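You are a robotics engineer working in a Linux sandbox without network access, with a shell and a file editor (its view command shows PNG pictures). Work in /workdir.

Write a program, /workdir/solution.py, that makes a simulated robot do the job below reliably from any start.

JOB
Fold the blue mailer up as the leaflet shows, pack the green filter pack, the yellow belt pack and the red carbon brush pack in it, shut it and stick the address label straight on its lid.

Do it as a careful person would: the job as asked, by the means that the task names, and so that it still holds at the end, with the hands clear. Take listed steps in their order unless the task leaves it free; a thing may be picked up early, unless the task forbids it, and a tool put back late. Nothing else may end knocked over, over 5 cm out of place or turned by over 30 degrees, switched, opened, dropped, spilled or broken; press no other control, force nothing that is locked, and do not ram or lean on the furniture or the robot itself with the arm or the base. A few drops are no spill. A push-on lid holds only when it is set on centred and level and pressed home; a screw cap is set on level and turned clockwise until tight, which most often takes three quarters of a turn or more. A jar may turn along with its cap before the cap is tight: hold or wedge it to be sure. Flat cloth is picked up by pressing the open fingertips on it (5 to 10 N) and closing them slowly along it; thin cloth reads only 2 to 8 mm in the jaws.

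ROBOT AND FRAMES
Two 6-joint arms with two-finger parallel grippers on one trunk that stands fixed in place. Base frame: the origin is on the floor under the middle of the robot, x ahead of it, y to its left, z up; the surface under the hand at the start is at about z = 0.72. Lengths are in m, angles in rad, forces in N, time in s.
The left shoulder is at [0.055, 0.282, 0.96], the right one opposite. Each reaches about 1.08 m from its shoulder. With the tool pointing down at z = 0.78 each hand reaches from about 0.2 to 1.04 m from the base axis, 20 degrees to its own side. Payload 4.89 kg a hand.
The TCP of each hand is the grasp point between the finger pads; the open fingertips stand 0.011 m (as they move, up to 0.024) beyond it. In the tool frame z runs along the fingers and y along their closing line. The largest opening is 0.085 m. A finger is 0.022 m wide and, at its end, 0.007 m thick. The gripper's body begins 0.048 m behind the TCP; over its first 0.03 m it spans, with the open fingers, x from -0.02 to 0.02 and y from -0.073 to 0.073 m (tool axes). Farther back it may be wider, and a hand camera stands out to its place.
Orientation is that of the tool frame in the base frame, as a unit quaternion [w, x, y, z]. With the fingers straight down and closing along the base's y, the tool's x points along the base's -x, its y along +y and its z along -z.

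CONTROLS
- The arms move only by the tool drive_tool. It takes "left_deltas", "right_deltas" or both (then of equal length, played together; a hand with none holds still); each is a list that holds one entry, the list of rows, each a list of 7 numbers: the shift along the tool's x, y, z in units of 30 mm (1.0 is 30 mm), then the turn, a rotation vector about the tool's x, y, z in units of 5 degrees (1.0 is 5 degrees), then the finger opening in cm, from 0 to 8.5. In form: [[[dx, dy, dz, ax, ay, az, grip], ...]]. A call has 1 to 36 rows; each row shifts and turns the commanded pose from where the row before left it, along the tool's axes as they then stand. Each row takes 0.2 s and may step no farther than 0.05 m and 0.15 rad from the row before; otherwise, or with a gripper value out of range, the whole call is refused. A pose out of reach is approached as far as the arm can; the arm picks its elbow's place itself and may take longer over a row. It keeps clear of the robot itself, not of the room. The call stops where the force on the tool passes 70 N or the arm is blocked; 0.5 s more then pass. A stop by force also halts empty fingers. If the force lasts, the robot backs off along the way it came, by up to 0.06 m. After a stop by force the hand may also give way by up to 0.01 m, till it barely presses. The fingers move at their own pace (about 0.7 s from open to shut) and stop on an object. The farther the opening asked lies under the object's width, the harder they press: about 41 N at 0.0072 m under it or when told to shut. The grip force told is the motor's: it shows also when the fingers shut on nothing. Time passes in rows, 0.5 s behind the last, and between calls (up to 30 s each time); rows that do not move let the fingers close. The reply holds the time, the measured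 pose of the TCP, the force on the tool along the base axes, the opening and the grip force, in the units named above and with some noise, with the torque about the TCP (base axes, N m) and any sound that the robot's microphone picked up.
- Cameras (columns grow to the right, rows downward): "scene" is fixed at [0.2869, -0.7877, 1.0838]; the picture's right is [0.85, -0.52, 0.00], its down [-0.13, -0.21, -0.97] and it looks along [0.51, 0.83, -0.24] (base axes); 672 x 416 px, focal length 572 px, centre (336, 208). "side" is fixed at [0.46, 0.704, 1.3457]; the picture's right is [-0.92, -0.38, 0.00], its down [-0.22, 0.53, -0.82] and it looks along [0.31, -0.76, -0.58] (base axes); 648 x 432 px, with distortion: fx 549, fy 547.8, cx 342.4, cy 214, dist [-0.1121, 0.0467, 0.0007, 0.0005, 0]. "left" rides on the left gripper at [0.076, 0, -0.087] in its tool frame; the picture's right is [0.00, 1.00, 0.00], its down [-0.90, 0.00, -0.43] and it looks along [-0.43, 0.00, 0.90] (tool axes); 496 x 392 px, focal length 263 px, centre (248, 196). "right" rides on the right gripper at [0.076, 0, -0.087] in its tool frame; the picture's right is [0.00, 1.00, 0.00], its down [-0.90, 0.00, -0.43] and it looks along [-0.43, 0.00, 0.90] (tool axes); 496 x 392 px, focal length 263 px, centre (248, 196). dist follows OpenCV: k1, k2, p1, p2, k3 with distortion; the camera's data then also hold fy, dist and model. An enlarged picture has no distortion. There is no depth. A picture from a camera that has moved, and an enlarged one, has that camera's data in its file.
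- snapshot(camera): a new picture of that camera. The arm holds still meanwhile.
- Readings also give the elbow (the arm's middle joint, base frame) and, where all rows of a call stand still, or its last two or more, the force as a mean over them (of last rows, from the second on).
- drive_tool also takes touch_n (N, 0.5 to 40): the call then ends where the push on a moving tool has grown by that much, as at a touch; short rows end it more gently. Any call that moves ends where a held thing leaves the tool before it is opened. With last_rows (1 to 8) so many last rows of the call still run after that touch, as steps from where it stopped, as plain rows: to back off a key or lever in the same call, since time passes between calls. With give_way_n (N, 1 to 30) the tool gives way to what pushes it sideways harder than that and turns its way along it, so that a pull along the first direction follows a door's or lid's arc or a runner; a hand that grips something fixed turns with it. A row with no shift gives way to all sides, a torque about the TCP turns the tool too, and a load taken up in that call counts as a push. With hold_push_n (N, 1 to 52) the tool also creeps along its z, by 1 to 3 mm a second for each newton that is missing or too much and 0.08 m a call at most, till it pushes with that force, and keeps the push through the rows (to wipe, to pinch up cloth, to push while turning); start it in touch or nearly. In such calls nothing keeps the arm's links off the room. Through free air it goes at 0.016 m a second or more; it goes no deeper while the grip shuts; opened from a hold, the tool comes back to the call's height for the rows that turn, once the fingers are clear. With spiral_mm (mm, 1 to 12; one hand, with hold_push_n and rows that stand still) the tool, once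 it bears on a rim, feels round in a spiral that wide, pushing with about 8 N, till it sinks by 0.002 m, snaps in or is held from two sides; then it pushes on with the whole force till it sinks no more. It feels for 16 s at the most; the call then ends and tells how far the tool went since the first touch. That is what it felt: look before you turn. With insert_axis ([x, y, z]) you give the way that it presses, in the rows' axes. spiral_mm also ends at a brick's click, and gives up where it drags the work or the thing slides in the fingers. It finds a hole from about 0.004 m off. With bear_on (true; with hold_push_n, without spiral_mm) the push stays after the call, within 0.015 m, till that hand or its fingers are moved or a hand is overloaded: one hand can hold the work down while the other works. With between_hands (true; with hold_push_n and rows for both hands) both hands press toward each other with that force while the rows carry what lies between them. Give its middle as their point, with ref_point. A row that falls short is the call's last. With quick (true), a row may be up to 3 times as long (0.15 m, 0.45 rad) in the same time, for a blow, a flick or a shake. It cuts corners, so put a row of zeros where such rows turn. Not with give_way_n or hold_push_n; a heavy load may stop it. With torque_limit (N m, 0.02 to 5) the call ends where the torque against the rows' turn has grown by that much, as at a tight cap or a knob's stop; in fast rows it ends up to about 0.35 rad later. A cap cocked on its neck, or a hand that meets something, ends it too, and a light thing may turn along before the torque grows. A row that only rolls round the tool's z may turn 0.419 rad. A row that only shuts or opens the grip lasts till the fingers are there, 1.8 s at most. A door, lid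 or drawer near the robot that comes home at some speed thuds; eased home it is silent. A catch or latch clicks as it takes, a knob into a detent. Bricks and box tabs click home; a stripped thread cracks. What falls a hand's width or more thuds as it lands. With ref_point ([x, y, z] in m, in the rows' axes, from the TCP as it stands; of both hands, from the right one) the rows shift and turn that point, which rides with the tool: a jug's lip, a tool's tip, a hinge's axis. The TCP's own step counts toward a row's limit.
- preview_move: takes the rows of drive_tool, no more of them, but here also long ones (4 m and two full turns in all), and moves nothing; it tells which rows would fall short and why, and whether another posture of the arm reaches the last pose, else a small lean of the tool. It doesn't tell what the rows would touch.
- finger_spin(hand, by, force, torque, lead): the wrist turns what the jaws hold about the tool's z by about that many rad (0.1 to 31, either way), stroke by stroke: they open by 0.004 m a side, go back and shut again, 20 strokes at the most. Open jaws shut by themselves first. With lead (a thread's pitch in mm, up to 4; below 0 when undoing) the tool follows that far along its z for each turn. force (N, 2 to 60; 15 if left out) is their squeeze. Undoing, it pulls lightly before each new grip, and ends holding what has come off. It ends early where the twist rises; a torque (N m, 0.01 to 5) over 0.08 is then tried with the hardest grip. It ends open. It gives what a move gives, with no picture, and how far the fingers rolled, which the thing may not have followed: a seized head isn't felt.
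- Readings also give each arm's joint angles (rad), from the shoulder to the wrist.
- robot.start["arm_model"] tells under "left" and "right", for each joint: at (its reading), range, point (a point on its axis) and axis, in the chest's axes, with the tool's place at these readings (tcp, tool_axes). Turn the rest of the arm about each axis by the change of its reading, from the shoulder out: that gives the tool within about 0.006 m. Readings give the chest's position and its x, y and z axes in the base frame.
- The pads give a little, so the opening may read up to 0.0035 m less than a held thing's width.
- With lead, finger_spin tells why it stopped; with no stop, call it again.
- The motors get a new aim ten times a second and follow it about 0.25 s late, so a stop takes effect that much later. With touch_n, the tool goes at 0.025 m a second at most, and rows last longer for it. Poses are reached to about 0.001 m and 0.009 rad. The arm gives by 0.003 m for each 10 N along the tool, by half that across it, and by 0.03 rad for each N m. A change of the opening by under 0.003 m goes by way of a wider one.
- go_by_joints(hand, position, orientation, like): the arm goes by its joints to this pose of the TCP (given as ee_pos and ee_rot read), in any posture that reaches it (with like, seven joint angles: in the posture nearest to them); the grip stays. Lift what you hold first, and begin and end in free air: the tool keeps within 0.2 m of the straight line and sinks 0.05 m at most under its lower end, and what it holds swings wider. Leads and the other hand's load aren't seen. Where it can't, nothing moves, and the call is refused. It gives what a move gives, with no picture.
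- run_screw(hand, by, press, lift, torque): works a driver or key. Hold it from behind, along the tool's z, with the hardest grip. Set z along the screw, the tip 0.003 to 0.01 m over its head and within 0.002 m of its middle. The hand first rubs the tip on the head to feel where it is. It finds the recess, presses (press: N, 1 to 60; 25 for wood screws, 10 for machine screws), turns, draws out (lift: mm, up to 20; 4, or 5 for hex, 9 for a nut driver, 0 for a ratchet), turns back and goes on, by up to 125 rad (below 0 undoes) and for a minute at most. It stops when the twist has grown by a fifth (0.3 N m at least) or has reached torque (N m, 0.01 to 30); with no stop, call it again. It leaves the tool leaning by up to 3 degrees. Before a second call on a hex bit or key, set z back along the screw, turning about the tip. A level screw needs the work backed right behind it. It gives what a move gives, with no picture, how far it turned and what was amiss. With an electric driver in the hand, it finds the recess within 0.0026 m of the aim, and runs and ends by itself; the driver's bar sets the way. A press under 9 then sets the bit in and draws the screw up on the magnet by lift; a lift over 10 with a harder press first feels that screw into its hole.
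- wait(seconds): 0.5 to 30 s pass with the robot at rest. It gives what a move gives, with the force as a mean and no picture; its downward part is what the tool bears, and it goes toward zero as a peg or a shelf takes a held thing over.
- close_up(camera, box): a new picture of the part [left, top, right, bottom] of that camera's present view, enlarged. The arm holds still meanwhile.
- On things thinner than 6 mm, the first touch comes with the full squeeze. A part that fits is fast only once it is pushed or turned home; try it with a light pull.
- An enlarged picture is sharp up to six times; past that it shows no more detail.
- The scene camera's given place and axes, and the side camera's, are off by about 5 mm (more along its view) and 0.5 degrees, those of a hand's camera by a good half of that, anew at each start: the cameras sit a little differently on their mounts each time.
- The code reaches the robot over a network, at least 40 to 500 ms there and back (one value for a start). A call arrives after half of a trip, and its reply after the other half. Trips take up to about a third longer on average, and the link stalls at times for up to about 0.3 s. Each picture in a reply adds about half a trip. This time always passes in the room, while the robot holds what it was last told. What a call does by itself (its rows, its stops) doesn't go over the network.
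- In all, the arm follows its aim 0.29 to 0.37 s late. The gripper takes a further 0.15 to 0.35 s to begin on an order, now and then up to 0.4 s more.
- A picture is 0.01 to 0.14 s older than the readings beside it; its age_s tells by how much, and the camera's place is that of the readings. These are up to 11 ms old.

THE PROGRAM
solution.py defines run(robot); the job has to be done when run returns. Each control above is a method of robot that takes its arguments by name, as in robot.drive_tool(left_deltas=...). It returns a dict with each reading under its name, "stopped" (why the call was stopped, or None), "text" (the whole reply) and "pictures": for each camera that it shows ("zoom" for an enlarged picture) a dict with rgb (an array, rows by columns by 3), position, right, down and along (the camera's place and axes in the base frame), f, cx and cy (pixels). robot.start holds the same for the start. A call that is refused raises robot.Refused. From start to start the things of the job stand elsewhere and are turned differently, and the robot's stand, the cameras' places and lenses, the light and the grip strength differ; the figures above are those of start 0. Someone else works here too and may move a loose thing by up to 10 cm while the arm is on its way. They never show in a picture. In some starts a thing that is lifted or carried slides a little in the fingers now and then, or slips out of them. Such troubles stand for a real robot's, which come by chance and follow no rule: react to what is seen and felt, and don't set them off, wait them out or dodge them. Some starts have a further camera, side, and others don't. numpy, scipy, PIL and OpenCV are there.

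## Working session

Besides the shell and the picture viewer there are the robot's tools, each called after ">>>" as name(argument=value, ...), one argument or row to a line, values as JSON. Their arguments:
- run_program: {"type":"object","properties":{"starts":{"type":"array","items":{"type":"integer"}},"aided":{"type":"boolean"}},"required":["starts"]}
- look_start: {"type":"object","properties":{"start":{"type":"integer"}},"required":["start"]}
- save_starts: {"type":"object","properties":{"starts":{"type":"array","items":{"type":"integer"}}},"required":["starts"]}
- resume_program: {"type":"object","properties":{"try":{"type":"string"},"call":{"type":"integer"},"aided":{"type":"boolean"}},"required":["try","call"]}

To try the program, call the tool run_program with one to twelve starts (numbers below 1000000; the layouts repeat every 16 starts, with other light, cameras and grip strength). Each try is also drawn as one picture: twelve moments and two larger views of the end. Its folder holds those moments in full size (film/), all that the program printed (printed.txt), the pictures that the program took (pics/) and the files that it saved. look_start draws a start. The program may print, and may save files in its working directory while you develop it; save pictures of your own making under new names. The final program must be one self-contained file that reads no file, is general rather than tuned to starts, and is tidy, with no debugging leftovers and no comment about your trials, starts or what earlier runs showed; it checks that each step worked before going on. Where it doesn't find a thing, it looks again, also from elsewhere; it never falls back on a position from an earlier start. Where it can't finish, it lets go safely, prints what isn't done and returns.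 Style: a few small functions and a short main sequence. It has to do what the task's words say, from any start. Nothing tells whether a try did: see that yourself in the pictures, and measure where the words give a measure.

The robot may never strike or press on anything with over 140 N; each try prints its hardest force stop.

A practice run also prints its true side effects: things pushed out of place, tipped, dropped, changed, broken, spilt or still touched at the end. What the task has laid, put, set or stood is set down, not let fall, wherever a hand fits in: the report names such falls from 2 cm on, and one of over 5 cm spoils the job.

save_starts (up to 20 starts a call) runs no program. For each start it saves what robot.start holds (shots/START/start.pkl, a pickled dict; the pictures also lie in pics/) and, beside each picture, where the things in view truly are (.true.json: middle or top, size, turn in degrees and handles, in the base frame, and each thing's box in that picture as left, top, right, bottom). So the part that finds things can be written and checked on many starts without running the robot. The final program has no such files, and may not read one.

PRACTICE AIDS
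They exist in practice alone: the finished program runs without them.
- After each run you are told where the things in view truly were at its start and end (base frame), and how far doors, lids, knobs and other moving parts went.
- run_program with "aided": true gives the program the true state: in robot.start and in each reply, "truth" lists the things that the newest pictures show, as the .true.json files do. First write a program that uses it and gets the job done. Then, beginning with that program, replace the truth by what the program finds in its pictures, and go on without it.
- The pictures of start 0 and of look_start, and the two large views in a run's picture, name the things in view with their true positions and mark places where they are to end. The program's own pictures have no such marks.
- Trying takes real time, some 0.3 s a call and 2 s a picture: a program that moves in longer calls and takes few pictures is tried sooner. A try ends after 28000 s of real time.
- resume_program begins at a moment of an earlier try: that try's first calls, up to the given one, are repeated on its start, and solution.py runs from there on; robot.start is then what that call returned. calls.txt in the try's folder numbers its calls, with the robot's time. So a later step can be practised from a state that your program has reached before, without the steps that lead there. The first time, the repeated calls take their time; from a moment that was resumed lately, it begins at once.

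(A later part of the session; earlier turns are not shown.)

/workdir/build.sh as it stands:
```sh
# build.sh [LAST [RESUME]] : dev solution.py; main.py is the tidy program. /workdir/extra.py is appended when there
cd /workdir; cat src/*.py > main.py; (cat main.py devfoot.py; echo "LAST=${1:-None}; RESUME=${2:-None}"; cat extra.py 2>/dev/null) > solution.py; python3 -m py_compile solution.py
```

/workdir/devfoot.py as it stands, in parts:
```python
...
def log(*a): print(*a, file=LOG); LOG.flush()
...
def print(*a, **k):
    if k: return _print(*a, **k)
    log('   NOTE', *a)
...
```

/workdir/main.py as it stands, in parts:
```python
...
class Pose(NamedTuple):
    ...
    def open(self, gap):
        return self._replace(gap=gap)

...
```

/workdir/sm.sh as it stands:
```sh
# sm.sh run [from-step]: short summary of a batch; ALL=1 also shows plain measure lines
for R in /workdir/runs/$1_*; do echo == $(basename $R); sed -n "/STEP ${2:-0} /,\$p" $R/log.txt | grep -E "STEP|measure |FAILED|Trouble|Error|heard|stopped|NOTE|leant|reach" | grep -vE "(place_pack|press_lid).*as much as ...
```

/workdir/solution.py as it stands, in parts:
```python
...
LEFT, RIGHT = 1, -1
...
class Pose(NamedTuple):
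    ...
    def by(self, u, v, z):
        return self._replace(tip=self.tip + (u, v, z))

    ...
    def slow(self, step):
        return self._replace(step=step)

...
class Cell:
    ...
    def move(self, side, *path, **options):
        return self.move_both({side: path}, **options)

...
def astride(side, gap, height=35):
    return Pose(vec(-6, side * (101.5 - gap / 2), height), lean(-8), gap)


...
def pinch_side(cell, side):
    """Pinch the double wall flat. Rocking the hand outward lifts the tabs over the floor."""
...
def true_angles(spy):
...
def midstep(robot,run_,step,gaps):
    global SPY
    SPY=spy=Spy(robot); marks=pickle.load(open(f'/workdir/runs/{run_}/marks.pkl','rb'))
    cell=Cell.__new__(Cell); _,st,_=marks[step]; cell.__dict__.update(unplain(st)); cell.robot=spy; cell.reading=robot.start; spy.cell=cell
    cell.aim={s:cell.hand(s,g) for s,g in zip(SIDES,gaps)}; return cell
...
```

>>> run_program(
  starts=[75,76,63,48],
  aided=true,
)

```text
start 75: the program ran to its end; ended at 925 s after 437 calls; force stops 0; side effects: none; picture: runs/080_start75/film.png
truly, at the start (base frame, m): blue mailer middle [0.648, -0.106, 0.721], turned -77.0 degrees; green filter pack middle [0.462, 0.15, 0.729], turned 71.0 degrees; blue mailer inside top [0.652, -0.105, 0.723], turned -77.0 degrees; yellow belt pack middle [0.644, 0.342, 0.728], turned -124.0 degrees; red carbon brush pack middle [0.686, 0.23, 0.729], turned -66.0 degrees; address label middle [0.94, -0.314, 0.795], turned -49.0 degrees; blue mailer left inner wall middle [0.602, 0.087, 0.721], turned to 0.0 degrees (shut 90.0, open 0.0); blue mailer right front ear middle [0.595, -0.241, 0.721], turned to -0.0 degrees (shut 90.0, open 0.0); blue mailer right outer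 wall middle [0.679, -0.233, 0.721], turned to -0.0 degrees (shut 90.0, open 0.0); blue mailer right wall top middle [0.687, -0.267, 0.721], turned to 0.0 degrees (shut 90.0, open 0.0); blue mailer right inner wall middle [0.695, -0.3, 0.721], turned to 0.0 degrees (shut 90.0, open 0.0); blue mailer left wall top middle [0.61, 0.054, 0.721], turned to 0.0 degrees (shut 90.0, open 0.0); blue mailer front wall middle [0.566, -0.126, 0.721], turned to 0.0 degrees (shut 90.0, open 0.0); blue mailer right back ear middle [0.757, -0.202, 0.721], turned to 0.0 degrees (shut 90.0, open 0.0); blue mailer left outer wall middle [0.618, 0.02, 0.721], turned to -0.0 degrees (shut 90.0, open 0.0); blue mailer back wall middle [0.731, -0.086, 0.721], turned to -0.0 degrees (shut 90.0, open 0.0)
truly, at the end (base frame, m): blue mailer middle [0.645, -0.1, 0.721], turned -88.0 degrees; green filter pack middle [0.652, -0.152, 0.732], turned -179.0 degrees; blue mailer inside top [0.649, -0.1, 0.723], turned -88.0 degrees; yellow belt pack middle [0.648, -0.045, 0.731], turned -177.0 degrees; red carbon brush pack middle [0.648, -0.096, 0.732], turned 2.0 degrees; address label middle [0.94, -0.314, 0.795], turned -49.0 degrees; blue mailer right wall top middle [0.648, -0.196, 0.785], turned to 89.7 degrees (shut 90.0, open 0.0); blue mailer left wall top middle [0.643, -0.005, 0.785], turned to 90.4 degrees (shut 90.0, open 0.0); blue mailer left lid wing middle [0.644, -0.013, 0.76], turned to 89.7 degrees (shut 90.0, open 0.0); blue mailer right lid wing middle [0.649, -0.186, 0.76], turned to 93.0 degrees (shut 90.0, open 0.0); blue mailer right front ear middle [0.618, -0.196, 0.752], turned to 89.5 degrees (shut 90.0, open 0.0); blue mailer left front ear middle [0.612, -0.006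, 0.752], turned to 89.5 degrees (shut 90.0, open 0.0); blue mailer right outer wall middle [0.648, -0.199, 0.753], turned to 89.6 degrees (shut 90.0, open 0.0); blue mailer left outer wall middle [0.642, -0.002, 0.753], turned to 89.6 degrees (shut 90.0, open 0.0); blue mailer right inner wall middle [0.648, -0.192, 0.754], turned to 89.6 degrees (shut 90.0, open 0.0); blue mailer left inner wall middle [0.643, -0.009, 0.754], turned to 89.0 degrees (shut 90.0, open 0.0)
truly, parts that move: blue mailer left inner wall turns from 90 (shut) to 0 (open) degrees: 0 at the start, 0 to 109.9 on the way, 89 at the end; blue mailer right front ear turns from 90 (shut) to 0 (open) degrees: -0 at the start, -42.5 to 168.4 on the way, 89.5 at the end; blue mailer right outer wall turns from 90 (shut) to 0 (open) degrees: -0 at the start, -0 to 90.5 on the way, 89.6 at the end; blue mailer right wall top turns from 90 (shut) to 0 (open) degrees: 0 at the start, -0.3 to 91.2 on the way, 89.7 at the end; blue mailer right inner wall turns from 90 (shut) to 0 (open) degrees: 0 at the start, 0 to 109.6 on the way, 89.6 at the end; blue mailer left wall top turns from 90 (shut) to 0 (open) degrees: 0 at the start, 0 to 94.4 on the way, 90.4 at the end; blue mailer front wall turns from 90 (shut) to 0 (open) degrees: 0 at the start, 0 to 150.7 on the way, 89.1 at the end; blue mailer right back ear turns from 90 (shut) to 0 (open) degrees: 0 at the start, -32.7 to 155.1 on the way, 89.5 at the end
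failed at 16 peel the label

start 76: the program ran to its end; ended at 807 s after 328 calls; force stops 0; side effects: none; picture: runs/080_start76/film.png
truly, at the start (base frame, m): blue mailer middle [0.576, -0.161, 0.721], turned -57.0 degrees; green filter pack middle [0.604, 0.23, 0.729], turned -31.0 degrees; blue mailer inside top [0.579, -0.158, 0.723], turned -57.0 degrees; yellow belt pack middle [0.575, 0.094, 0.728], turned 116.0 degrees; red carbon brush pack middle [0.346, 0.036, 0.729], turned 64.0 degrees; address label middle [0.873, -0.241, 0.795], turned -62.0 degrees; blue mailer right front ear middle [0.571, -0.306, 0.721], turned to -0.0 degrees (shut 90.0, open 0.0); blue mailer right wall top middle [0.667, -0.298, 0.721], turned to 0.0 degrees (shut 90.0, open 0.0); blue mailer right inner wall middle [0.686, -0.327, 0.721], turned to 0.0 degrees (shut 90.0, open 0.0); blue mailer right outer wall middle [0.648, -0.269, 0.721], turned to -0.0 degrees (shut 90.0, open 0.0); leaflet middle [0.87, 0.077, 0.869], turned -44.0 degrees; blue mailer front wall middle [0.505, -0.207, 0.721], turned to 0.0 degrees (shut 90.0, open 0.0); blue mailer right back ear middle [0.711, -0.214, 0.721], turned to 0.0 degrees (shut 90.0, open 0.0); blue mailer left lid wing middle [0.656, 0.024, 0.721], turned to 0.0 degrees (shut 90.0, open 0.0); blue mailer back wall middle [0.647, -0.114, 0.721], turned to -0.0 degrees (shut 90.0, open 0.0); blue mailer right lid wing middle [0.777, -0.16, 0.721], turned to 0.0 degrees (shut 90.0, open 0.0)
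truly, at the end (base frame, m): blue mailer middle [0.593, -0.189, 0.721], turned -97.0 degrees; green filter pack middle [0.594, -0.194, 0.732], turned -7.0 degrees; blue mailer inside top [0.597, -0.19, 0.723], turned -97.0 degrees; yellow belt pack middle [0.598, -0.135, 0.731], turned 174.0 degrees; red carbon brush pack middle [0.587, -0.245, 0.732], turned 172.0 degrees; address label middle [0.873, -0.241, 0.795], turned -62.0 degrees; blue mailer left lid wing middle [0.657, -0.086, 0.837], turned to 0.0 degrees (shut 90.0, open 0.0); blue mailer right lid wing middle [0.631, -0.305, 0.837], turned to 0.7 degrees (shut 90.0, open 0.0); blue mailer tuck flap middle [0.641, -0.195, 0.916], turned to 0.9 degrees (shut 90.0, open 0.0); blue mailer left wall top middle [0.604, -0.095, 0.785], turned to 87.2 degrees (shut 90.0, open 0.0); blue mailer right wall top middle [0.582, -0.284, 0.784], turned to 93.6 degrees (shut 90.0, open 0.0); blue mailer left front ear middle [0.574, -0.091, 0.752], turned to 89.5 degrees (shut 90.0, open 0.0); blue mailer left outer wall middle [0.604, -0.091, 0.753], turned to 89.6 degrees (shut 90.0, open 0.0); blue mailer right front ear middle [0.552, -0.28, 0.752], turned to 89.5 degrees (shut 90.0, open 0.0); blue mailer right outer wall middle [0.581, -0.287, 0.753], turned to 89.6 degrees (shut 90.0, open 0.0); blue mailer left inner wall middle [0.603, -0.098, 0.754], turned to 92.2 degrees (shut 90.0, open 0.0)
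truly, parts that move: blue mailer right front ear turns from 90 (shut) to 0 (open) degrees: -0 at the start, -33.5 to 172 on the way, 89.5 at the end; blue mailer right wall top turns from 90 (shut) to 0 (open) degrees: 0 at the start, -0.4 to 94.9 on the way, 93.6 at the end; blue mailer right inner wall turns from 90 (shut) to 0 (open) degrees: 0 at the start, 0 to 108.3 on the way, 85.7 at the end; blue mailer right outer wall turns from 90 (shut) to 0 (open) degrees: -0 at the start, -0.1 to 90.4 on the way, 89.6 at the end; blue mailer front wall turns from 90 (shut) to 0 (open) degrees: 0 at the start, 0 to 148.4 on the way, 89.8 at the end; blue mailer right back ear turns from 90 (shut) to 0 (open) degrees: 0 at the start, -34 to 154.3 on the way, 89.5 at the end; blue mailer left lid wing turns from 90 (shut) to 0 (open) degrees: 0 at the start, 0 to 0.1 on the way, 0 at the end; blue mailer back wall turns from 90 (shut) to 0 (open) degrees: -0 at the start, -0 to 149.6 on the way, 90.5 at the end
failed at 11 fold the left wing

start 63: the program ran to its end; ended at 704 s after 350 calls; force stops 0; side effects: none; picture: runs/080_start63/film.png
truly, at the start (base frame, m): blue mailer middle [0.713, -0.056, 0.721], turned -79.0 degrees; green filter pack middle [0.773, 0.216, 0.729], turned 50.0 degrees; blue mailer inside top [0.717, -0.055, 0.723], turned -79.0 degrees; yellow belt pack middle [0.983, 0.263, 0.728], turned -132.0 degrees; red carbon brush pack middle [1.004, 0.14, 0.729], turned -107.0 degrees; address label middle [0.859, -0.393, 0.795], turned -90.0 degrees; blue mailer right front ear middle [0.654, -0.188, 0.721], turned to -0.0 degrees (shut 90.0, open 0.0); blue mailer front wall middle [0.63, -0.072, 0.721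], turned to -0.0 degrees (shut 90.0, open 0.0); blue mailer left inner wall middle [0.675, 0.14, 0.721], turned to 0.0 degrees (shut 90.0, open 0.0); blue mailer left wall top middle [0.681, 0.106, 0.721], turned to 0.0 degrees (shut 90.0, open 0.0); blue mailer right outer wall middle [0.738, -0.183, 0.721], turned to -0.0 degrees (shut 90.0, open 0.0); blue mailer right wall top middle [0.745, -0.217, 0.721], turned to 0.0 degrees (shut 90.0, open 0.0); blue mailer left outer wall middle [0.688, 0.072, 0.721], turned to -0.0 degrees (shut 90.0, open 0.0); blue mailer left front ear middle [0.608, 0.045, 0.721], turned to -0.0 degrees (shut 90.0, open 0.0); blue mailer right inner wall middle [0.751, -0.251, 0.721], turned to 0.0 degrees (shut 90.0, open 0.0); blue mailer left back ear middle [0.772, 0.077, 0.721], turned to 0.0 degrees (shut 90.0, open 0.0)
truly, at the end (base frame, m): blue mailer middle [0.703, -0.092, 0.721], turned -98.0 degrees; green filter pack middle [0.703, -0.144, 0.732], turned -8.0 degrees; blue mailer inside top [0.707, -0.092, 0.723], turned -98.0 degrees; yellow belt pack middle [0.711, -0.032, 0.731], turned 174.0 degrees; red carbon brush pack middle [0.709, -0.031, 0.749], turned 174.0 degrees; address label middle [0.859, -0.392, 0.795], turned -90.0 degrees; blue mailer left lid wing middle [0.769, 0.011, 0.837], turned to 0.0 degrees (shut 90.0, open 0.0); blue mailer right lid wing middle [0.74, -0.208, 0.837], turned to 0.7 degrees (shut 90.0, open 0.0); blue mailer tuck flap middle [0.752, -0.098, 0.916], turned to 0.9 degrees (shut 90.0, open 0.0); blue mailer left wall top middle [0.716, 0.003, 0.785], turned to 89.1 degrees (shut 90.0, open 0.0); blue mailer right wall top middle [0.691, -0.186, 0.785], turned to 86.0 degrees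 (shut 90.0, open 0.0); blue mailer left front ear middle [0.686, 0.007, 0.752], turned to 89.5 degrees (shut 90.0, open 0.0); blue mailer left outer wall middle [0.716, 0.006, 0.753], turned to 89.6 degrees (shut 90.0, open 0.0); blue mailer right front ear middle [0.661, -0.182, 0.752], turned to 89.5 degrees (shut 90.0, open 0.0); blue mailer right outer wall middle [0.691, -0.189, 0.753], turned to 89.6 degrees (shut 90.0, open 0.0); blue mailer left inner wall middle [0.715, -0.001, 0.754], turned to 90.2 degrees (shut 90.0, open 0.0)
truly, parts that move: blue mailer right front ear turns from 90 (shut) to 0 (open) degrees: -0 at the start, -50.7 to 164.7 on the way, 89.5 at the end; blue mailer front wall turns from 90 (shut) to 0 (open) degrees: -0 at the start, -0 to 152.9 on the way, 89.8 at the end; blue mailer left inner wall turns from 90 (shut) to 0 (open) degrees: 0 at the start, 0 to 109.7 on the way, 90.2 at the end; blue mailer left wall top turns from 90 (shut) to 0 (open) degrees: 0 at the start, 0 to 89.7 on the way, 89.1 at the end; blue mailer right outer wall turns from 90 (shut) to 0 (open) degrees: -0 at the start, -0.1 to 90.4 on the way, 89.6 at the end; blue mailer right wall top turns from 90 (shut) to 0 (open) degrees: 0 at the start, -0.4 to 87.1 on the way, 86 at the end; blue mailer left outer wall turns from 90 (shut) to 0 (open) degrees: -0 at the start, -0 to 90.4 on the way, 89.6 at the end; blue mailer left front ear turns from 90 (shut) to 0 (open) degrees: -0 at the start, -50.7 to 167.1 on the way, 89.5 at the end
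failed at 9 put the packs in

start 48: the program ran to its end; ended at 917 s after 383 calls; force stops 0; side effects: none; picture: runs/080_start48/film.png
truly, at the start (base frame, m): blue mailer middle [0.676, -0.041, 0.721], turned -92.0 degrees; green filter pack middle [0.752, 0.267, 0.729], turned -176.0 degrees; blue mailer inside top [0.68, -0.041, 0.723], turned -92.0 degrees; yellow belt pack middle [0.934, 0.267, 0.728], turned 32.0 degrees; red carbon brush pack middle [0.905, 0.148, 0.729], turned -23.0 degrees; address label middle [0.806, -0.305, 0.795], turned -128.0 degrees; blue mailer left inner wall middle [0.684, 0.158, 0.721], turned to 0.0 degrees (shut 90.0, open 0.0); blue mailer left wall top middle [0.683, 0.124, 0.721], turned to 0.0 degrees (shut 90.0, open 0.0); blue mailer left front ear middle [0.597, 0.081, 0.721], turned to -0.0 degrees (shut 90.0, open 0.0); blue mailer left outer wall middle [0.682, 0.089, 0.721], turned to -0.0 degrees (shut 90.0, open 0.0); blue mailer right inner wall middle [0.667, -0.239, 0.721], turned to 0.0 degrees (shut 90.0, open 0.0); blue mailer right wall top middle [0.669, -0.205, 0.721], turned to 0.0 degrees (shut 90.0, open 0.0); blue mailer right front ear middle [0.587, -0.155, 0.721], turned to -0.0 degrees (shut 90.0, open 0.0); blue mailer right outer wall middle [0.67, -0.17, 0.721], turned to -0.0 degrees (shut 90.0, open 0.0); blue mailer left back ear middle [0.765, 0.074, 0.721], turned to 0.0 degrees (shut 90.0, open 0.0); blue mailer right back ear middle [0.754, -0.163, 0.721], turned to 0.0 degrees (shut 90.0, open 0.0)
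truly, at the end (base frame, m): blue mailer middle [0.66, -0.034, 0.721], turned -96.0 degrees; green filter pack middle [0.656, -0.084, 0.732], turned 174.0 degrees; blue mailer inside top [0.664, -0.034, 0.723], turned -96.0 degrees; yellow belt pack middle [0.659, -0.038, 0.731], turned -6.0 degrees; red carbon brush pack middle [0.668, 0.0, 0.732], turned -6.0 degrees; address label middle [0.661, -0.05, 0.784], turned -96.0 degrees; blue mailer left inner wall middle [0.673, 0.084, 0.784], turned to 55.3 degrees (shut 90.0, open 0.0); blue mailer right wall top middle [0.65, -0.129, 0.784], turned to 93.2 degrees (shut 90.0, open 0.0); blue mailer left wall top middle [0.676, 0.111, 0.766], turned to 54.7 degrees (shut 90.0, open 0.0); blue mailer right lid wing middle [0.653, -0.12, 0.759], turned to 91.1 degrees (shut 90.0, open 0.0); blue mailer right front ear middle [0.62, -0.125, 0.752], turned to 89.5 degrees (shut 90.0, open 0.0); blue mailer right outer wall middle [0.649, -0.132, 0.753], turned to 89.6 degrees (shut 90.0, open 0.0); blue mailer right inner wall middle [0.65, -0.125, 0.753], turned to 86.1 degrees (shut 90.0, open 0.0); blue mailer left lid wing middle [0.672, 0.053, 0.759], turned to 88.4 degrees (shut 90.0, open 0.0); blue mailer left front ear middle [0.64, 0.064, 0.752], turned to 89.1 degrees (shut 90.0, open 0.0); blue mailer left outer wall middle [0.673, 0.088, 0.742], turned to 40.4 degrees (shut 90.0, open 0.0)
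truly, parts that move: blue mailer left inner wall turns from 90 (shut) to 0 (open) degrees: 0 at the start, 0 to 110.8 on the way, 55.3 at the end; blue mailer left wall top turns from 90 (shut) to 0 (open) degrees: 0 at the start, 0 to 93.2 on the way, 54.7 at the end; blue mailer left front ear turns from 90 (shut) to 0 (open) degrees: -0 at the start, -47.6 to 163.7 on the way, 89.1 at the end; blue mailer left outer wall turns from 90 (shut) to 0 (open) degrees: -0 at the start, -0.1 to 90.4 on the way, 40.4 at the end; blue mailer right inner wall turns from 90 (shut) to 0 (open) degrees: 0 at the start, 0 to 110.6 on the way, 86.1 at the end; blue mailer right wall top turns from 90 (shut) to 0 (open) degrees: 0 at the start, -0.4 to 94.9 on the way, 93.2 at the end; blue mailer right front ear turns from 90 (shut) to 0 (open) degrees: -0 at the start, -47.6 to 167.3 on the way, 89.5 at the end; blue mailer right outer wall turns from 90 (shut) to 0 (open) degrees: -0 at the start, -0 to 90.5 on the way, 89.6 at the end
```

```bash
cd /workdir; W=200 ./sm.sh 080 0 | cut -c1-210
```

```text
== 080_start48
S1  0.91 moved [ 9.2 -7.8] 1.1 ERR [1.3 0.1] -0.2 | 
S9 #250 t=570 pick_pack>rake:1019 L[334.4 355.6 23.4] F[1.4 0.3 0.7] g0.0 stopped in row 6 (left hand): the force on the tool changed by as much as was asked; the commanded pose now li
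S11  NOTE Trouble: the left wing crease stands at 81 degrees
S11  0.74 moved [-0.1 -0.4] 0.0 ERR [-0.8 -1.3] 0.2 F=90/90 B=84/85 LT=88/53 LI=90/65 LWg=81/81 | 
STEP 18 press the label down (call 372)
== 080_start63
S1  0.92 moved [4. 7.8] 4.6 ERR [0.2 0.7] -0.1 | 
S9 #212 t=486 pick_pack>rake:1019 L[231.6 386.7 23.4] F[0.1 0. 1.4] g0.2 stopped in row 6 (left hand): the force on the tool changed by as much as was asked; the commanded pose now li
S9  NOTE Trouble: the yellow pack was not found
S9  0.87 moved [0.2 0.1] 0.0 ERR [-1.4 0.7] -0.2 F=90/90 B=91/-99 | 
S9  NOTE Trouble: the yellow pack was not found
S9  0.88 moved [0.2 0.1] 0.0 ERR [-1.3 0.8] -0.2 F=90/90 B=91/91 | 
S9  NOTE Trouble: the yellow pack was not found
S9  0.86 moved [-0.2 0.2] -0.0 ERR [-1.1 0.6] -0.2 F=90/90 B=91/91 | 
S9 FAILED Traceback (most recent call last):
STEP 9 put the packs in (call 179)
== 080_start75
S1  0.90 moved [16.6 -4.6] -8.1 ERR [-0.1 -0.4] -0.0 | 
S1  0.91 moved [10.8 -2.8] -4.4 ERR [-0.1 0.4] -0.1 | 
S16 #356 t=815 attempt>peel_label:1268 R[-53.2 -48.2 187.7] F[-0.8 -0.4 -0.4] g36.3 right OOR: row 11 (row 11: joint 6 at its end (1 is at the sho
S16  NOTE Trouble: a move was stopped again and again
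S16  0.92 moved [-0.6 -0.8] 0.0 ERR [-1.8 -0.3] 0.2 F=88/89 B=90/91 | 
S16  NOTE Trouble: the label was not found
S16  0.90 moved [0. 0.1] 0.0 ERR [-1.8 -0.4] 0.2 F=88/89 B=90/91 L=82/91 | 
S16  NOTE Trouble: a move was stopped again and again
S16  0.90 moved [-0. -0.] -0.0 ERR [-1.8 -0.3] 0.2 F=88/89 B=91/91 L=82/91 | 
S16 FAILED Traceback (most recent call last):
STEP 16 peel the label (call 341)
== 080_start76
S1  0.89 moved [10.5 2.5] -2.4 ERR [0.3 0.6] -0.1 | 
S7  NOTE Trouble: the front wall is not in the fingers
S7  0.83 moved [1.3 0.9] 0.4 ERR [-0.7 0.3] -0.4 F=87/87 RFE=88/98 B=83/82 RO=38/46 RT=-29/1 RI=50/1 | 
S10 #283 t=702 draw_pack>rake:1019 L[ 3.1 -58.5 24.1] F[0.4 0.3 0.8] g0.0 stopped in row 6 (left hand): the force on the tool changed by as much as was asked; the commanded pose now li
S11 #295 t=729 attempt>fold_wing:1161 L[ 36.1 180.8 154.9] F[-0.1 -0.9 1.2] g0.1 the left forearm leant on something, up to 38 N stopped in row 10 (left hand): the arm was blocked; the commanded pose 
S11  NOTE Trouble: stopped in row 10 (left hand): the arm was blocked; the commanded pose is now the measured one
S11 #296 t=733 attempt>let_go:1363 L[ 36.2 192. 231.7] F[-0.1 -0.2 -0.1] g29.9 the left forearm leant on something, up to 41 N hardest press of base, trunk or arm so far: 31 N stopped in row 12 (left 
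S11 #298 t=740 measure>look_round:542 L[-39.3 186.3 254.9] F[0.1 0.3 0.4] g84.8 R[ -40.6 -183.9 254.7] F[ 0.1 0.2 -0.4] g85.0 the left forearm leant on something, up to 6 N hardest press of base, trun
S11  0.85 moved [-0.2 -0.3] -0.2 ERR [-1. 0.3] -0.0 F=89/90 B=92/91 LWg=-1/0 | 
S11 #306 t=758 attempt>fold_wing:1161 L[ 35.5 196.7 149.7] F[-0.8 -0.3 0.4] g0.1 the left forearm leant on something, up to 57 N hardest press of base, trunk or arm so far: 31 N stopped in row 7 (left
S11  NOTE Trouble: stopped in row 7 (left hand): the arm was blocked; the commanded pose is now the measured one
S11 #307 t=761 attempt>let_go:1363 L[ 33.4 198.2 181.2] F[-1.2 -0.1 1.2] g30.1 the left forearm leant on something, up to 47 N hardest press of base, trunk or arm so far: 36 N stopped in row 9 (left h
S11 #309 t=769 measure>look_round:542 L[-39.7 185.6 254.8] F[-0.5 -0.4 0.2] g85.0 R[ -40.2 -184.8 254.8] F[-0.2 -0.4 -0.6] g85.0 the left forearm leant on something, up to 6 N hardest press of base, t
S11  0.87 moved [-0.4 0.1] 0.1 ERR [-0.5 0.3] -0.1 F=89/90 B=91/91 LWg=-1/0 | 
S11 #317 t=786 attempt>fold_wing:1161 L[ 37.3 195.4 148.6] F[ 0. -0.1 -0.4] g0.0 the left forearm leant on something, up to 43 N hardest press of base, trunk or arm so far: 36 N stopped in row 7 (left
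S11  NOTE Trouble: stopped in row 7 (left hand): the arm was blocked; the commanded pose is now the measured one
S11 #318 t=789 attempt>let_go:1363 L[ 35. 197.9 168.6] F[-0.1 0.4 -0.2] g29.9 the left forearm leant on something, up to 45 N hardest press of base, trunk or arm so far: 36 N stopped in row 8 (left ha
S11  0.84 moved [-0.2 -0.1] 0.1 ERR [-0.3 0.3] -0.2 F=89/90 B=91/91 LWg=-1/0 | 
S11 FAILED Traceback (most recent call last):
STEP 11 fold the left wing (call 293)
```

```bash
cd /workdir && sed -n '/STEP 7 /,/STEP 9 /p' runs/080_start48/log.txt | grep -vE "look_round|measure>measure" | cut -c1-175; grep -E "^   (measure|packs)|STEP" runs/080_start48/log.txt | sed -n '/STEP 9 /,$p' | cut -c1-150
```

```text
STEP 7 lock the right wall (call 123)
#124 t=287 lock_side>grip_wall:738 L[-53.9  52.   33.2] F[ 0.2 -0.1  0.7] g2.8
#125 t=291 lock_side>push_lid:851 R[ 51.  -59.1 207.3] F[ 0.3 -1.5  0.8] g0.0
#126 t=294 lock_side>push_lid:852 R[   2.8 -186.1  249.6] F[-0.4 -0.7  0.3] g0.0
#127 t=296 lock_side>roll_side:891 R[ -90.4 -206.5   95.1] F[-0.   0.3  0.2] g0.0
#128 t=298 roll_side>tilt:760 L[-52.6  55.8  39.8] F[-0.1 -0.1  3.1] g2.8
#129 t=301 lock_side>roll_side:893 R[ -38.  -207.5   15.1] F[-0.5  0.5  1. ] g0.0
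#130 t=303 roll_side>tilt:760 L[-53.   50.2  33. ] F[1.5 0.2 3.4] g3.0
#131 t=307 lock_side>roll_side:895 R[ -7.3 -87.4 113.5] F[-0.5 -1.3  0.7] g0.0
#132 t=311 lock_side>roll_side:897 R[ -6.4 -76.4  68.9] F[1.9 0.1 1.4] g50.4
#133 t=317 lock_side>latch_side:927 R[ -5.  -93.3  36. ] F[-1.7  1.9  2. ] g18.1
#134 t=321 latch_side>pinch_side:917 R[ -5.8 -95.   37.2] F[ 0.1 -2.1  1.4] g12.7
#135 t=324 latch_side>pinch_side:917 R[ -5.4 -95.7  37.2] F[-1.4 -2.8  2.4] g10.1
#136 t=328 lock_side>latch_side:930 R[ -5.8 -94.6  34.6] F[-0.2 -1.1 -0.1] g13.9
#137 t=332 latch_side>pinch_side:917 R[ -4.8 -96.2  35.5] F[-0.3 -2.9 -2.6] g9.4
#138 t=336 lock_side>latch_side:930 R[ -6.2 -94.8  35.6] F[-0.1 -0.   0.2] g13.4
#139 t=339 latch_side>pinch_side:917 R[ -6.1 -96.2  35.6] F[ 2.1 -2.3 -0.9] g9.7
#140 t=343 lock_side>latch_side:930 R[ -7.1 -94.7  35.8] F[-0.4 -0.7 -1.8] g12.7 heard: click, click
#141 t=345 lock_side>latch_side:933 R[ -6.6 -86.5  81.9] F[-0.5 -0.3 -0.1] g24.8
#142 t=346 lock_side>seat_side:938 R[ -6.3 -92.6  81.8] F[ 0.2  1.  -0.5] g0.3
#143 t=349 lock_side>seat_side:940 R[ -6.6 -95.4  66.9] F[-6.4 -0.9 30.1] g0.3
#144 t=350 lock_side>seat_side:941 R[ -16.2 -135.3  133. ] F[-0.8 -0.3  0.2] g0.3
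#145 t=352 lock_side>release_wall:744 L[-50.8  66.5 101.9] F[-1.5  0.8 -0.8] g34.9
   measure 0.88 moved [ 0.4 -1.1] 0.1 z 719.8 ERR [-0.6 -0.3] -0.3 F=90/90 B=84/84 RO=89/90 RT=90/88 RI=90/91 | 
   real 573
STEP 8 lock the left wall (call 152)
#153 t=370 lock_side>grip_wall:738 R[-51.7 -49.4  34.6] F[ 0.4 -0.6  0.9] g3.0
#154 t=374 lock_side>push_lid:851 L[ 51.5  60.1 208.1] F[ 0.7  0.1 -0.5] g0.0
#155 t=377 lock_side>push_lid:852 L[ -2.7 190.6 251.7] F[ 0.6 -0.2 -0.5] g0.0
#156 t=379 lock_side>roll_side:891 L[-14.  282.2  76.8] F[ 0.3 -0.3 -0.4] g0.0
#157 t=381 roll_side>tilt:760 R[-52.2 -56.9  41.9] F[-0.6  2.3  6.2] g3.3
#158 t=383 lock_side>roll_side:893 L[ -3.9 217.5  18.6] F[ 0.8 -0.5  0. ] g0.0 R[-52.1 -57.1  41.6] F[-0.1  0.3  6.4] g2.7
#159 t=385 roll_side>tilt:760 R[-52.2 -51.9  34.8] F[ 0.5 -1.6  6.5] g2.7
#160 t=390 lock_side>roll_side:895 L[ -9.3  88.8 112.8] F[-0.3  0.8  0.2] g0.0 R[-52.3 -51.8  34.7] F[ 1.  -2.2  6. ] g2.7
#161 t=394 lock_side>roll_side:897 L[-6.4 78.1 69.3] F[ 0.8 -0.3  2. ] g50.0
#162 t=400 lock_side>latch_side:927 L[-7.6 91.6 36.1] F[-0.5 -9.6 -0.1] g18.7 R[-52.2 -48.   34.5] F[1.6 8.4 5.2] g3.3
#163 t=403 latch_side>pinch_side:917 L[-6.9 93.3 37.9] F[-0.4 -8.   3.1] g14.2 R[-52.  -48.3  34.5] F[0.4 8.  4.3] g2.9
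#164 t=406 latch_side>pinch_side:917 L[-6.7 93.8 38.3] F[-3.3 -5.7  5.7] g11.5 R[-51.7 -48.7  34.5] F[1.5 6.9 3.9] g2.9
#165 t=410 latch_side>pinch_side:917 L[-6.5 94.  38.3] F[ 0.3 -6.6  4.4] g10.9 R[-51.5 -48.8  34.5] F[2.3 7.4 5.4] g3.5
#166 t=414 lock_side>latch_side:930 L[-8.1 94.5 35.6] F[-0.5  0.6  0.1] g13.2
#167 t=418 latch_side>pinch_side:917 L[-7.6 94.4 36. ] F[-1.6 -4.6 -0.2] g9.4 R[-51.9 -49.6  34.5] F[0.8 5.6 5.6] g3.5
#168 t=422 lock_side>latch_side:930 L[-6.2 94.2 35.9] F[ 0.6  0.4 -0.1] g12.6
#169 t=426 latch_side>pinch_side:917 L[-7.1 94.6 36.3] F[-0.6 -3.2  0.8] g9.3 R[-52.  -49.5  34.2] F[0.4 5.  5. ] g3.5
#170 t=430 lock_side>latch_side:930 L[-8.  94.6 35.5] F[ 1.2 -0.6  0.6] g13.2 R[-52.1 -50.7  34.4] F[-0.1  2.8  6.6] g3.5
#171 t=431 lock_side>latch_side:933 L[-8.8 88.7 83.5] F[-0.2 -0.2 -0.4] g25.2 R[-52.1 -50.7  34.4] F[-0.2  1.6  6.2] g3.5
#172 t=433 lock_side>seat_side:938 L[-9.  93.9 83.1] F[ 0.2 -0.1  0.8] g0.0 R[-52.1 -50.7  34.4] F[-0.2  2.1  6.2] g3.5
#173 t=436 lock_side>seat_side:940 L[-5.1 94.7 67.9] F[-8.5  0.7 29.1] g0.0
#174 t=437 lock_side>seat_side:941 L[-15.1 134.5 132. ] F[-0.4  0.2 -0.3] g0.0 R[-52.2 -51.   34.4] F[ 0.2 -0.2  6.6] g2.7
#175 t=439 lock_side>release_wall:744 R[-52.3 -69.  102.8] F[0.1 0.  0.2] g35.0
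#176 t=443 lock_side>seat_side:938 R[ -4.9 -96.4  79.8] F[ 0.8 -0.5  0.1] g0.0
#177 t=445 lock_side>seat_side:940 R[ -6.2 -92.4  64.7] F[-3.8  2.2 21.2] g0.0
#178 t=447 lock_side>seat_side:941 R[ -15.6 -134.1  136. ] F[ 0.3 -0.1 -0.2] g0.0
   measure 0.90 moved [ 2.2 -4.2] -0.1 z 719.8 ERR [-0.4  0.2] -0.2 F=89/89 B=92/91 LO=89/90 LT=90/69 LI=90/109 | 
   real 797
STEP 9 put the packs in (call 185)
STEP 9 put the packs in (call 185)
   packs  TRUE g[ 62.2 297.8] y[242.8 320. ] r[228.5 198.3] box [-0.4  0.2]
   packs g[  1.9 -19.1   0.7] TRUE g[  1.4 -20. ] y[241.8 319.9] r[227.5 198.2] box [0.6 0.3]
   measure 0.91 moved [ 0.3 -0.6] -0.0 z 719.9 ERR [0.3 0.9] -0.2 F=89/89 B=92/91 LT=90/69 LI=90/109 | 
   packs g[  1.4 -49.9  -0.6] TRUE g[  1.1 -50.2] y[241.8 319.9] r[227.5 198.2] box [0.3 0.9]
   packs g[  1.5 -49.7  -0.5] r[ 6.7 27.8  0.7] TRUE g[  1.1 -50.2] y[241.8 319.9] r[ 3.8 26.7] box [0.3 0.9]
   measure 0.89 moved [ 0.1 -0.2] -0.0 z 719.9 ERR [0.2 1.1] -0.1 F=89/89 B=92/91 LT=90/69 LI=90/109 | 
   packs g[  1.5 -49.5  -0.6] r[ 5.8 59.2  1.2] TRUE g[  1.1 -50.2] y[241.8 319.9] r[ 5.2 56.1] box [0.2 1.1]
   packs g[  1.2 -49.6  -0.7] r[ 5.6 59.6  0.5] y[ 1.7  9.5 -0.3] TRUE g[  1.1 -50.2] y[0.  8.1] r[ 5.1 57. ] box [0.2 1.1]
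   measure 0.88 moved [-0.1  0.3] 0.0 z 719.9 ERR [0.3 0.8] -0.2 F=89/89 B=92/91 LT=90/69 LI=90/109 | 
STEP 10 make room for the lid (call 272)
   packs g[  1.8 -49.9  -0.8] r[ 6.  59.2  0.5] y[ 2.   9.  -0.4] TRUE g[  1.1 -50.2] y[0.  8.1] r[ 5.1 57. ] box [0.3 0.8]
STEP 11 fold the left wing (call 274)
   measure 0.73 moved [2.3 1.7] -0.4 z 719.9 ERR [-0.9 -1.7] 0.2 F=91/90 B=84/85 LT=89/53 LI=90/65 LWg=81/81 | 
   measure 0.74 moved [-0.1 -0.4] 0.0 z 719.9 ERR [-0.8 -1.3] 0.2 F=90/90 B=84/85 LT=88/53 LI=90/65 LWg=81/81 | 
   measure 0.75 moved [-0.1  0.1] 0.0 z 720.0 ERR [-0.7 -1.4] 0.2 F=91/90 B=84/85 LT=88/53 LI=90/65 LWg=90/91 | 
STEP 12 fold the right wing (call 307)
   measure 0.82 moved [ 0.9 -3.7] 0.3 z 720.0 ERR [-0.2 -0.6] -0.2 F=90/90 B=86/87 LT=88/62 LI=90/58 RWg=90/91 | 
STEP 13 fold the tuck (call 319)
   measure 0.81 moved [ 3.4 -3.9] 1.4 z 720.0 ERR [-0.1 -1.3] -0.5 F=91/90 B=88/88 LT=88/55 LI=90/54 T=75/74 L=-3/-3 | 
STEP 14 tuck the lid in (call 332)
   measure 0.77 moved [ 1.5 -3. ] -0.8 z 720.0 ERR [-2.2 -2.5] -0.1 F=86/89 B=92/90 LT=84/55 LI=89/55 T=92/-99 L=72/75 | 
STEP 15 press the lid shut (call 345)
   measure 0.71 moved [2.  1.3] 0.1 z 720.0 ERR [-3.4 -2.7] -0.1 F=88/89 B=92/90 LT=89/55 LI=90/55 T=88/-99 L=90/91 | 
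STEP 16 peel the label (call 357)
STEP 17 lay the label on the lid (call 364)
STEP 18 press the label down (call 372)
```

View /workdir/runs/080_start76/film.png

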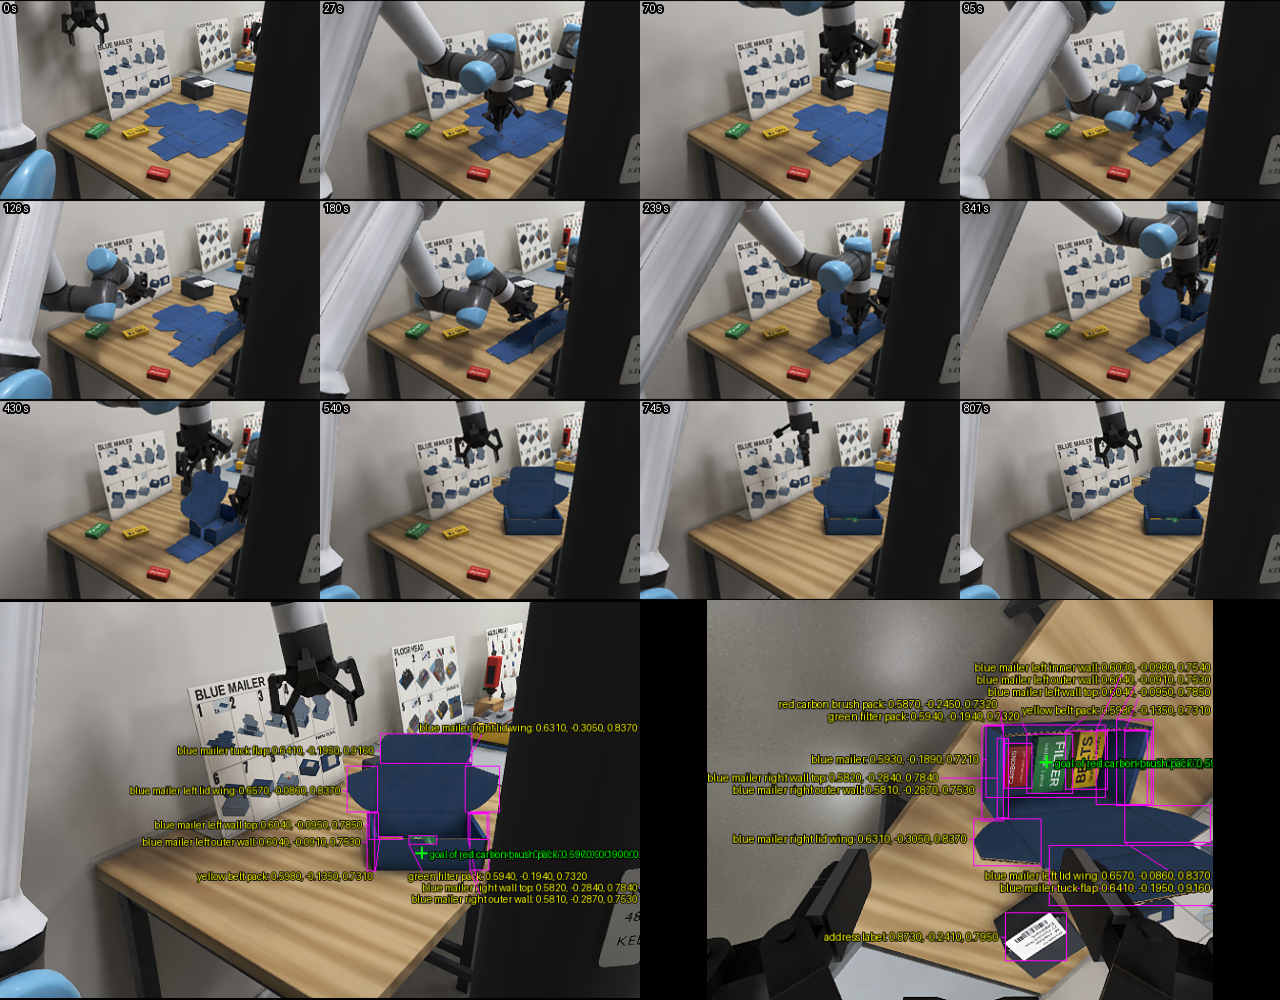

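```bash
cd /workdir && cat > lat.py <<'E'
import sys,re,glob
for pat in sys.argv[1:]:
  for R in sorted(glob.glob(f'/workdir/runs/{pat}_*')):
    o=''
    for l in open(R+'/log.txt'):
        if l.startswith(('STEP 7','STEP 8')): o+='\n   '+l[5]+': '
        if l.startswith('STEP 9'): break
        m=re.search(r'(latch_side|pinch_side|seat_side):\d+ ',l)
        if m and o:
            h='R' if o.rsplit('\n',1)[1][3]=='7' else 'L'
            q=re.search(h+r'\[([^]]*)\] F\[([^]]*)\] g([\d.]+)',l)
            if not q: continue
            p,f=(list(map(float,q[i].split())) for i in (1,2)); s=1 if h=='L' else -1
            if m[1]=='pinch_side': o+=f'p{q[3]}({-s*f[1]:.0f}) '
            elif m[1]=='seat_side' and f[2]>10: o+=f'seat{p[2]:.1f}/{f[2]:.0f} '
            elif m[1]=='latch_side' and 12<float(q[3])<15: o+='S '
            if 'click' in l: o+='CLICK '
        if l.startswith('   measure') and o: o+=' '.join(re.findall(r'moved \[[^]]*\]|\b(?:B|[LR][TI])=\S+',l))+' '
    print(R[-11:],o)
E
python3 lat.py 076 077 080
```

```text
076_start29 
   7: p9.1(1) S CLICK seat67.0/23 moved [-1.3 -0.4] B=84/84 RT=90/87 RI=90/92 
   8: p9.1(2) S CLICK seat67.0/25 moved [-0.9 -0.9] B=91/91 LT=90/91 LI=90/-99 
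076_start31 
   7: p9.7(3) S CLICK seat67.4/24 moved [2.2 0.5] B=84/84 RT=90/87 RI=90/92 
   8: p9.1(1) S p9.7(1) CLICK S seat67.3/20 moved [-1.6  0.3] B=91/90 LT=90/89 LI=90/90 
076_start41 
   7: S p9.0(2) S p9.6(3) S p9.9(2) S seat67.2/24 CLICK moved [-0.7  0.9] B=84/83 RT=90/85 RI=90/94 
   8: p9.5(2) S CLICK seat66.8/23 moved [-1. -4.] B=91/90 LT=90/87 LI=90/-99 
076_start43 
   7: p12.6(1) p11.6(2) p9.2(-0) S CLICK seat66.5/28 moved [ 0.4 -0.9] B=85/84 RT=90/90 RI=90/89 
   8: p15.1(7) p12.3(5) p12.1(5) p11.4(5) p11.4(7) p9.8(1) S p9.2(5) S p8.9(5) S CLICK seat67.0/21 moved [-0.3 -1.7] B=91/90 LT=90/86 LI=90/94 
077_start47 
   7: p8.9(2) S CLICK seat67.3/26 moved [0.6 1.1] B=84/84 RT=90/86 RI=90/93 
   8: p9.0(5) S CLICK seat67.4/22 moved [-0.3 -1.5] B=91/91 LT=90/84 LI=90/95 
077_start57 
   7: p9.0(2) S p9.5(3) S p9.6(0) S CLICK seat67.6/28 moved [-1.4  0.1] B=84/83 RT=90/83 RI=90/96 
   8: p9.3(0) S CLICK seat67.5/26 moved [ 0.7 -2.6] B=91/90 LT=90/84 LI=90/95 
077_start59 
   7: moved [ 3.1 -0.1] B=82/82 RT=-31/2 RI=47/1 p9.2(0) S CLICK seat67.1/29 moved [0.2 0.5] B=85/84 RT=90/90 RI=90/89 
   8: p9.1(7) S CLICK seat67.1/25 moved [ 0.9 -3.3] B=92/91 LT=90/85 LI=90/-99 
077_start60 
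   7: p9.8(7) S p9.8(6) S p9.5(6) S CLICK seat67.3/28 moved [1.  2.1] B=85/84 RT=90/88 RI=90/91 
   8: p9.2(1) S CLICK seat66.7/26 moved [ 1.4 -1.2] B=92/91 LT=90/93 LI=90/87 
080_start48 
   7: p12.7(-2) p10.1(-3) S p9.4(-3) S p9.7(-2) S CLICK seat66.9/30 moved [ 0.4 -1.1] B=84/84 RT=90/88 RI=90/91 
   8: p14.2(8) p11.5(6) p10.9(7) S p9.4(5) S p9.3(3) S seat67.9/29 moved [ 2.2 -4.2] B=92/91 LT=90/69 LI=90/109 
080_start63 
   7: p9.6(6) S p9.2(7) S p9.5(6) S seat67.3/28 CLICK moved [1.5 2.1] B=84/83 RT=90/81 RI=90/98 
   8: p9.1(-2) S CLICK seat67.0/20 moved [-0.7 -1. ] B=91/91 LT=90/89 LI=90/90 
080_start75 
   7: p9.4(4) S CLICK seat67.1/28 moved [1.2 0.5] B=84/83 RT=90/88 RI=90/91 
   8: p13.1(3) p11.7(5) p10.0(2) S p9.6(4) S p9.1(2) S CLICK seat66.9/25 moved [ 1.9 -1. ] B=91/91 LT=90/90 LI=90/89 
080_start76 
   7: moved [1.3 0.9] B=83/82 RT=-29/1 RI=50/1 p14.0(6) p10.3(3) S CLICK seat66.4/29 moved [0.7 0.5] B=86/86 RT=90/94 RI=90/86 
   8: p15.1(1) p12.4(0) p10.1(-1) S p9.3(0) S CLICK seat67.0/23 moved [ 0.8 -1.4] B=91/91 LT=90/87 LI=90/92 
```

```bash
cd /workdir && cat > exp.py <<'E'
def run(robot):
    cell=midstep(robot,'080_start48',8,(0,0)); side=LEFT
    def see(tag): SPY.snapshot(camera='scene'); A=true_angles(SPY); log('   ',tag,{k:round(v) for k,v in A.items() if k.startswith('left') and 'wing' not in k})
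    see('start')
    for g in (6.3,6.3,4.5):
        light=astride(side,11).open(g); c=cell.clicks
        cell.move(side, *[light] * 5, light.by(0, 0, -9).slow(2), rest=1); see(f'stroke {g}')
        cell.move(side, *[astride(side, 13, 26)] * 4, astride(side, 13).slow(5)); see('open')
        if cell.clicks>c: break
        pinch_side(cell,side); see('pinch')
E
./build.sh; cat exp.py >> solution.py
```

```text
(no output)
```

>>> resume_program(
  try="080_start48",
  call=165,
  aided=true,
)

```text
start 48: the program ran to its end; ended at 435 s after 17 calls; force stops 0; side effects: spares mailer front is still touched; spares mailer left inner is still touched; picture: runs/081_start48/film.png
truly, at the start (base frame, m): blue mailer middle [0.676, -0.041, 0.721], turned -92.0 degrees; green filter pack middle [0.752, 0.267, 0.729], turned -176.0 degrees; blue mailer inside top [0.68, -0.041, 0.723], turned -92.0 degrees; yellow belt pack middle [0.934, 0.267, 0.728], turned 32.0 degrees; red carbon brush pack middle [0.905, 0.148, 0.729], turned -23.0 degrees; address label middle [0.806, -0.305, 0.795], turned -128.0 degrees; blue mailer left inner wall middle [0.684, 0.158, 0.721], turned to 0.0 degrees (shut 90.0, open 0.0); blue mailer left wall top middle [0.683, 0.124, 0.721], turned to 0.0 degrees (shut 90.0, open 0.0); blue mailer left front ear middle [0.597, 0.081, 0.721], turned to -0.0 degrees (shut 90.0, open 0.0); blue mailer left outer wall middle [0.682, 0.089, 0.721], turned to -0.0 degrees (shut 90.0, open 0.0); blue mailer right inner wall middle [0.667, -0.239, 0.721], turned to 0.0 degrees (shut 90.0, open 0.0); blue mailer right wall top middle [0.669, -0.205, 0.721], turned to 0.0 degrees (shut 90.0, open 0.0); blue mailer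 right front ear middle [0.587, -0.155, 0.721], turned to -0.0 degrees (shut 90.0, open 0.0); blue mailer right outer wall middle [0.67, -0.17, 0.721], turned to -0.0 degrees (shut 90.0, open 0.0); blue mailer left back ear middle [0.765, 0.074, 0.721], turned to 0.0 degrees (shut 90.0, open 0.0); blue mailer right back ear middle [0.754, -0.163, 0.721], turned to 0.0 degrees (shut 90.0, open 0.0)
truly, at the end (base frame, m): blue mailer middle [0.654, -0.018, 0.722], turned -96.0 degrees; green filter pack middle [0.752, 0.267, 0.729], turned -176.0 degrees; blue mailer inside top [0.658, -0.018, 0.723], turned -96.0 degrees; yellow belt pack middle [0.934, 0.267, 0.728], turned 32.0 degrees; red carbon brush pack middle [0.905, 0.148, 0.729], turned -23.0 degrees; address label middle [0.806, -0.305, 0.795], turned -128.0 degrees; blue mailer left wall top middle [0.664, 0.077, 0.786], turned to 80.4 degrees (shut 90.0, open 0.0); blue mailer left inner wall middle [0.664, 0.074, 0.756], turned to 100.0 degrees (shut 90.0, open 0.0); blue mailer left outer wall middle [0.665, 0.08, 0.754], turned to 89.7 degrees (shut 90.0, open 0.0); blue mailer left front ear middle [0.634, 0.08, 0.753], turned to 89.5 degrees (shut 90.0, open 0.0); blue mailer left back ear middle [0.694, 0.073, 0.752], turned to 89.5 degrees (shut 90.0, open 0.0); blue mailer right front ear middle [0.613, -0.109, 0.752], turned to 89.5 degrees (shut 90.0, open 0.0); blue mailer front wall middle [0.6, -0.012, 0.753], turned to 89.4 degrees (shut 90.0, open 0.0); blue mailer right wall top middle [0.643, -0.113, 0.785], turned to 88.4 degrees (shut 90.0, open 0.0); blue mailer right inner wall middle [0.644, -0.109, 0.754], turned to 91.0 degrees (shut 90.0, open 0.0); blue mailer right outer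 wall middle [0.643, -0.116, 0.753], turned to 89.6 degrees (shut 90.0, open 0.0)
truly, parts that move: blue mailer left inner wall turns from 90 (shut) to 0 (open) degrees: 0 at the start, 0 to 114.1 on the way, 100 at the end; blue mailer left wall top turns from 90 (shut) to 0 (open) degrees: 0 at the start, 0 to 93.2 on the way, 80.4 at the end; blue mailer left front ear turns from 90 (shut) to 0 (open) degrees: -0 at the start, -47.6 to 163.7 on the way, 89.5 at the end; blue mailer left outer wall turns from 90 (shut) to 0 (open) degrees: -0 at the start, -0.1 to 90.4 on the way, 89.7 at the end; blue mailer right inner wall turns from 90 (shut) to 0 (open) degrees: 0 at the start, 0 to 110.6 on the way, 91 at the end; blue mailer right wall top turns from 90 (shut) to 0 (open) degrees: 0 at the start, -0.4 to 89.7 on the way, 88.4 at the end; blue mailer right front ear turns from 90 (shut) to 0 (open) degrees: -0 at the start, -47.6 to 167.3 on the way, 89.5 at the end; blue mailer right outer wall turns from 90 (shut) to 0 (open) degrees: -0 at the start, -0 to 90.5 on the way, 89.6 at the end
```

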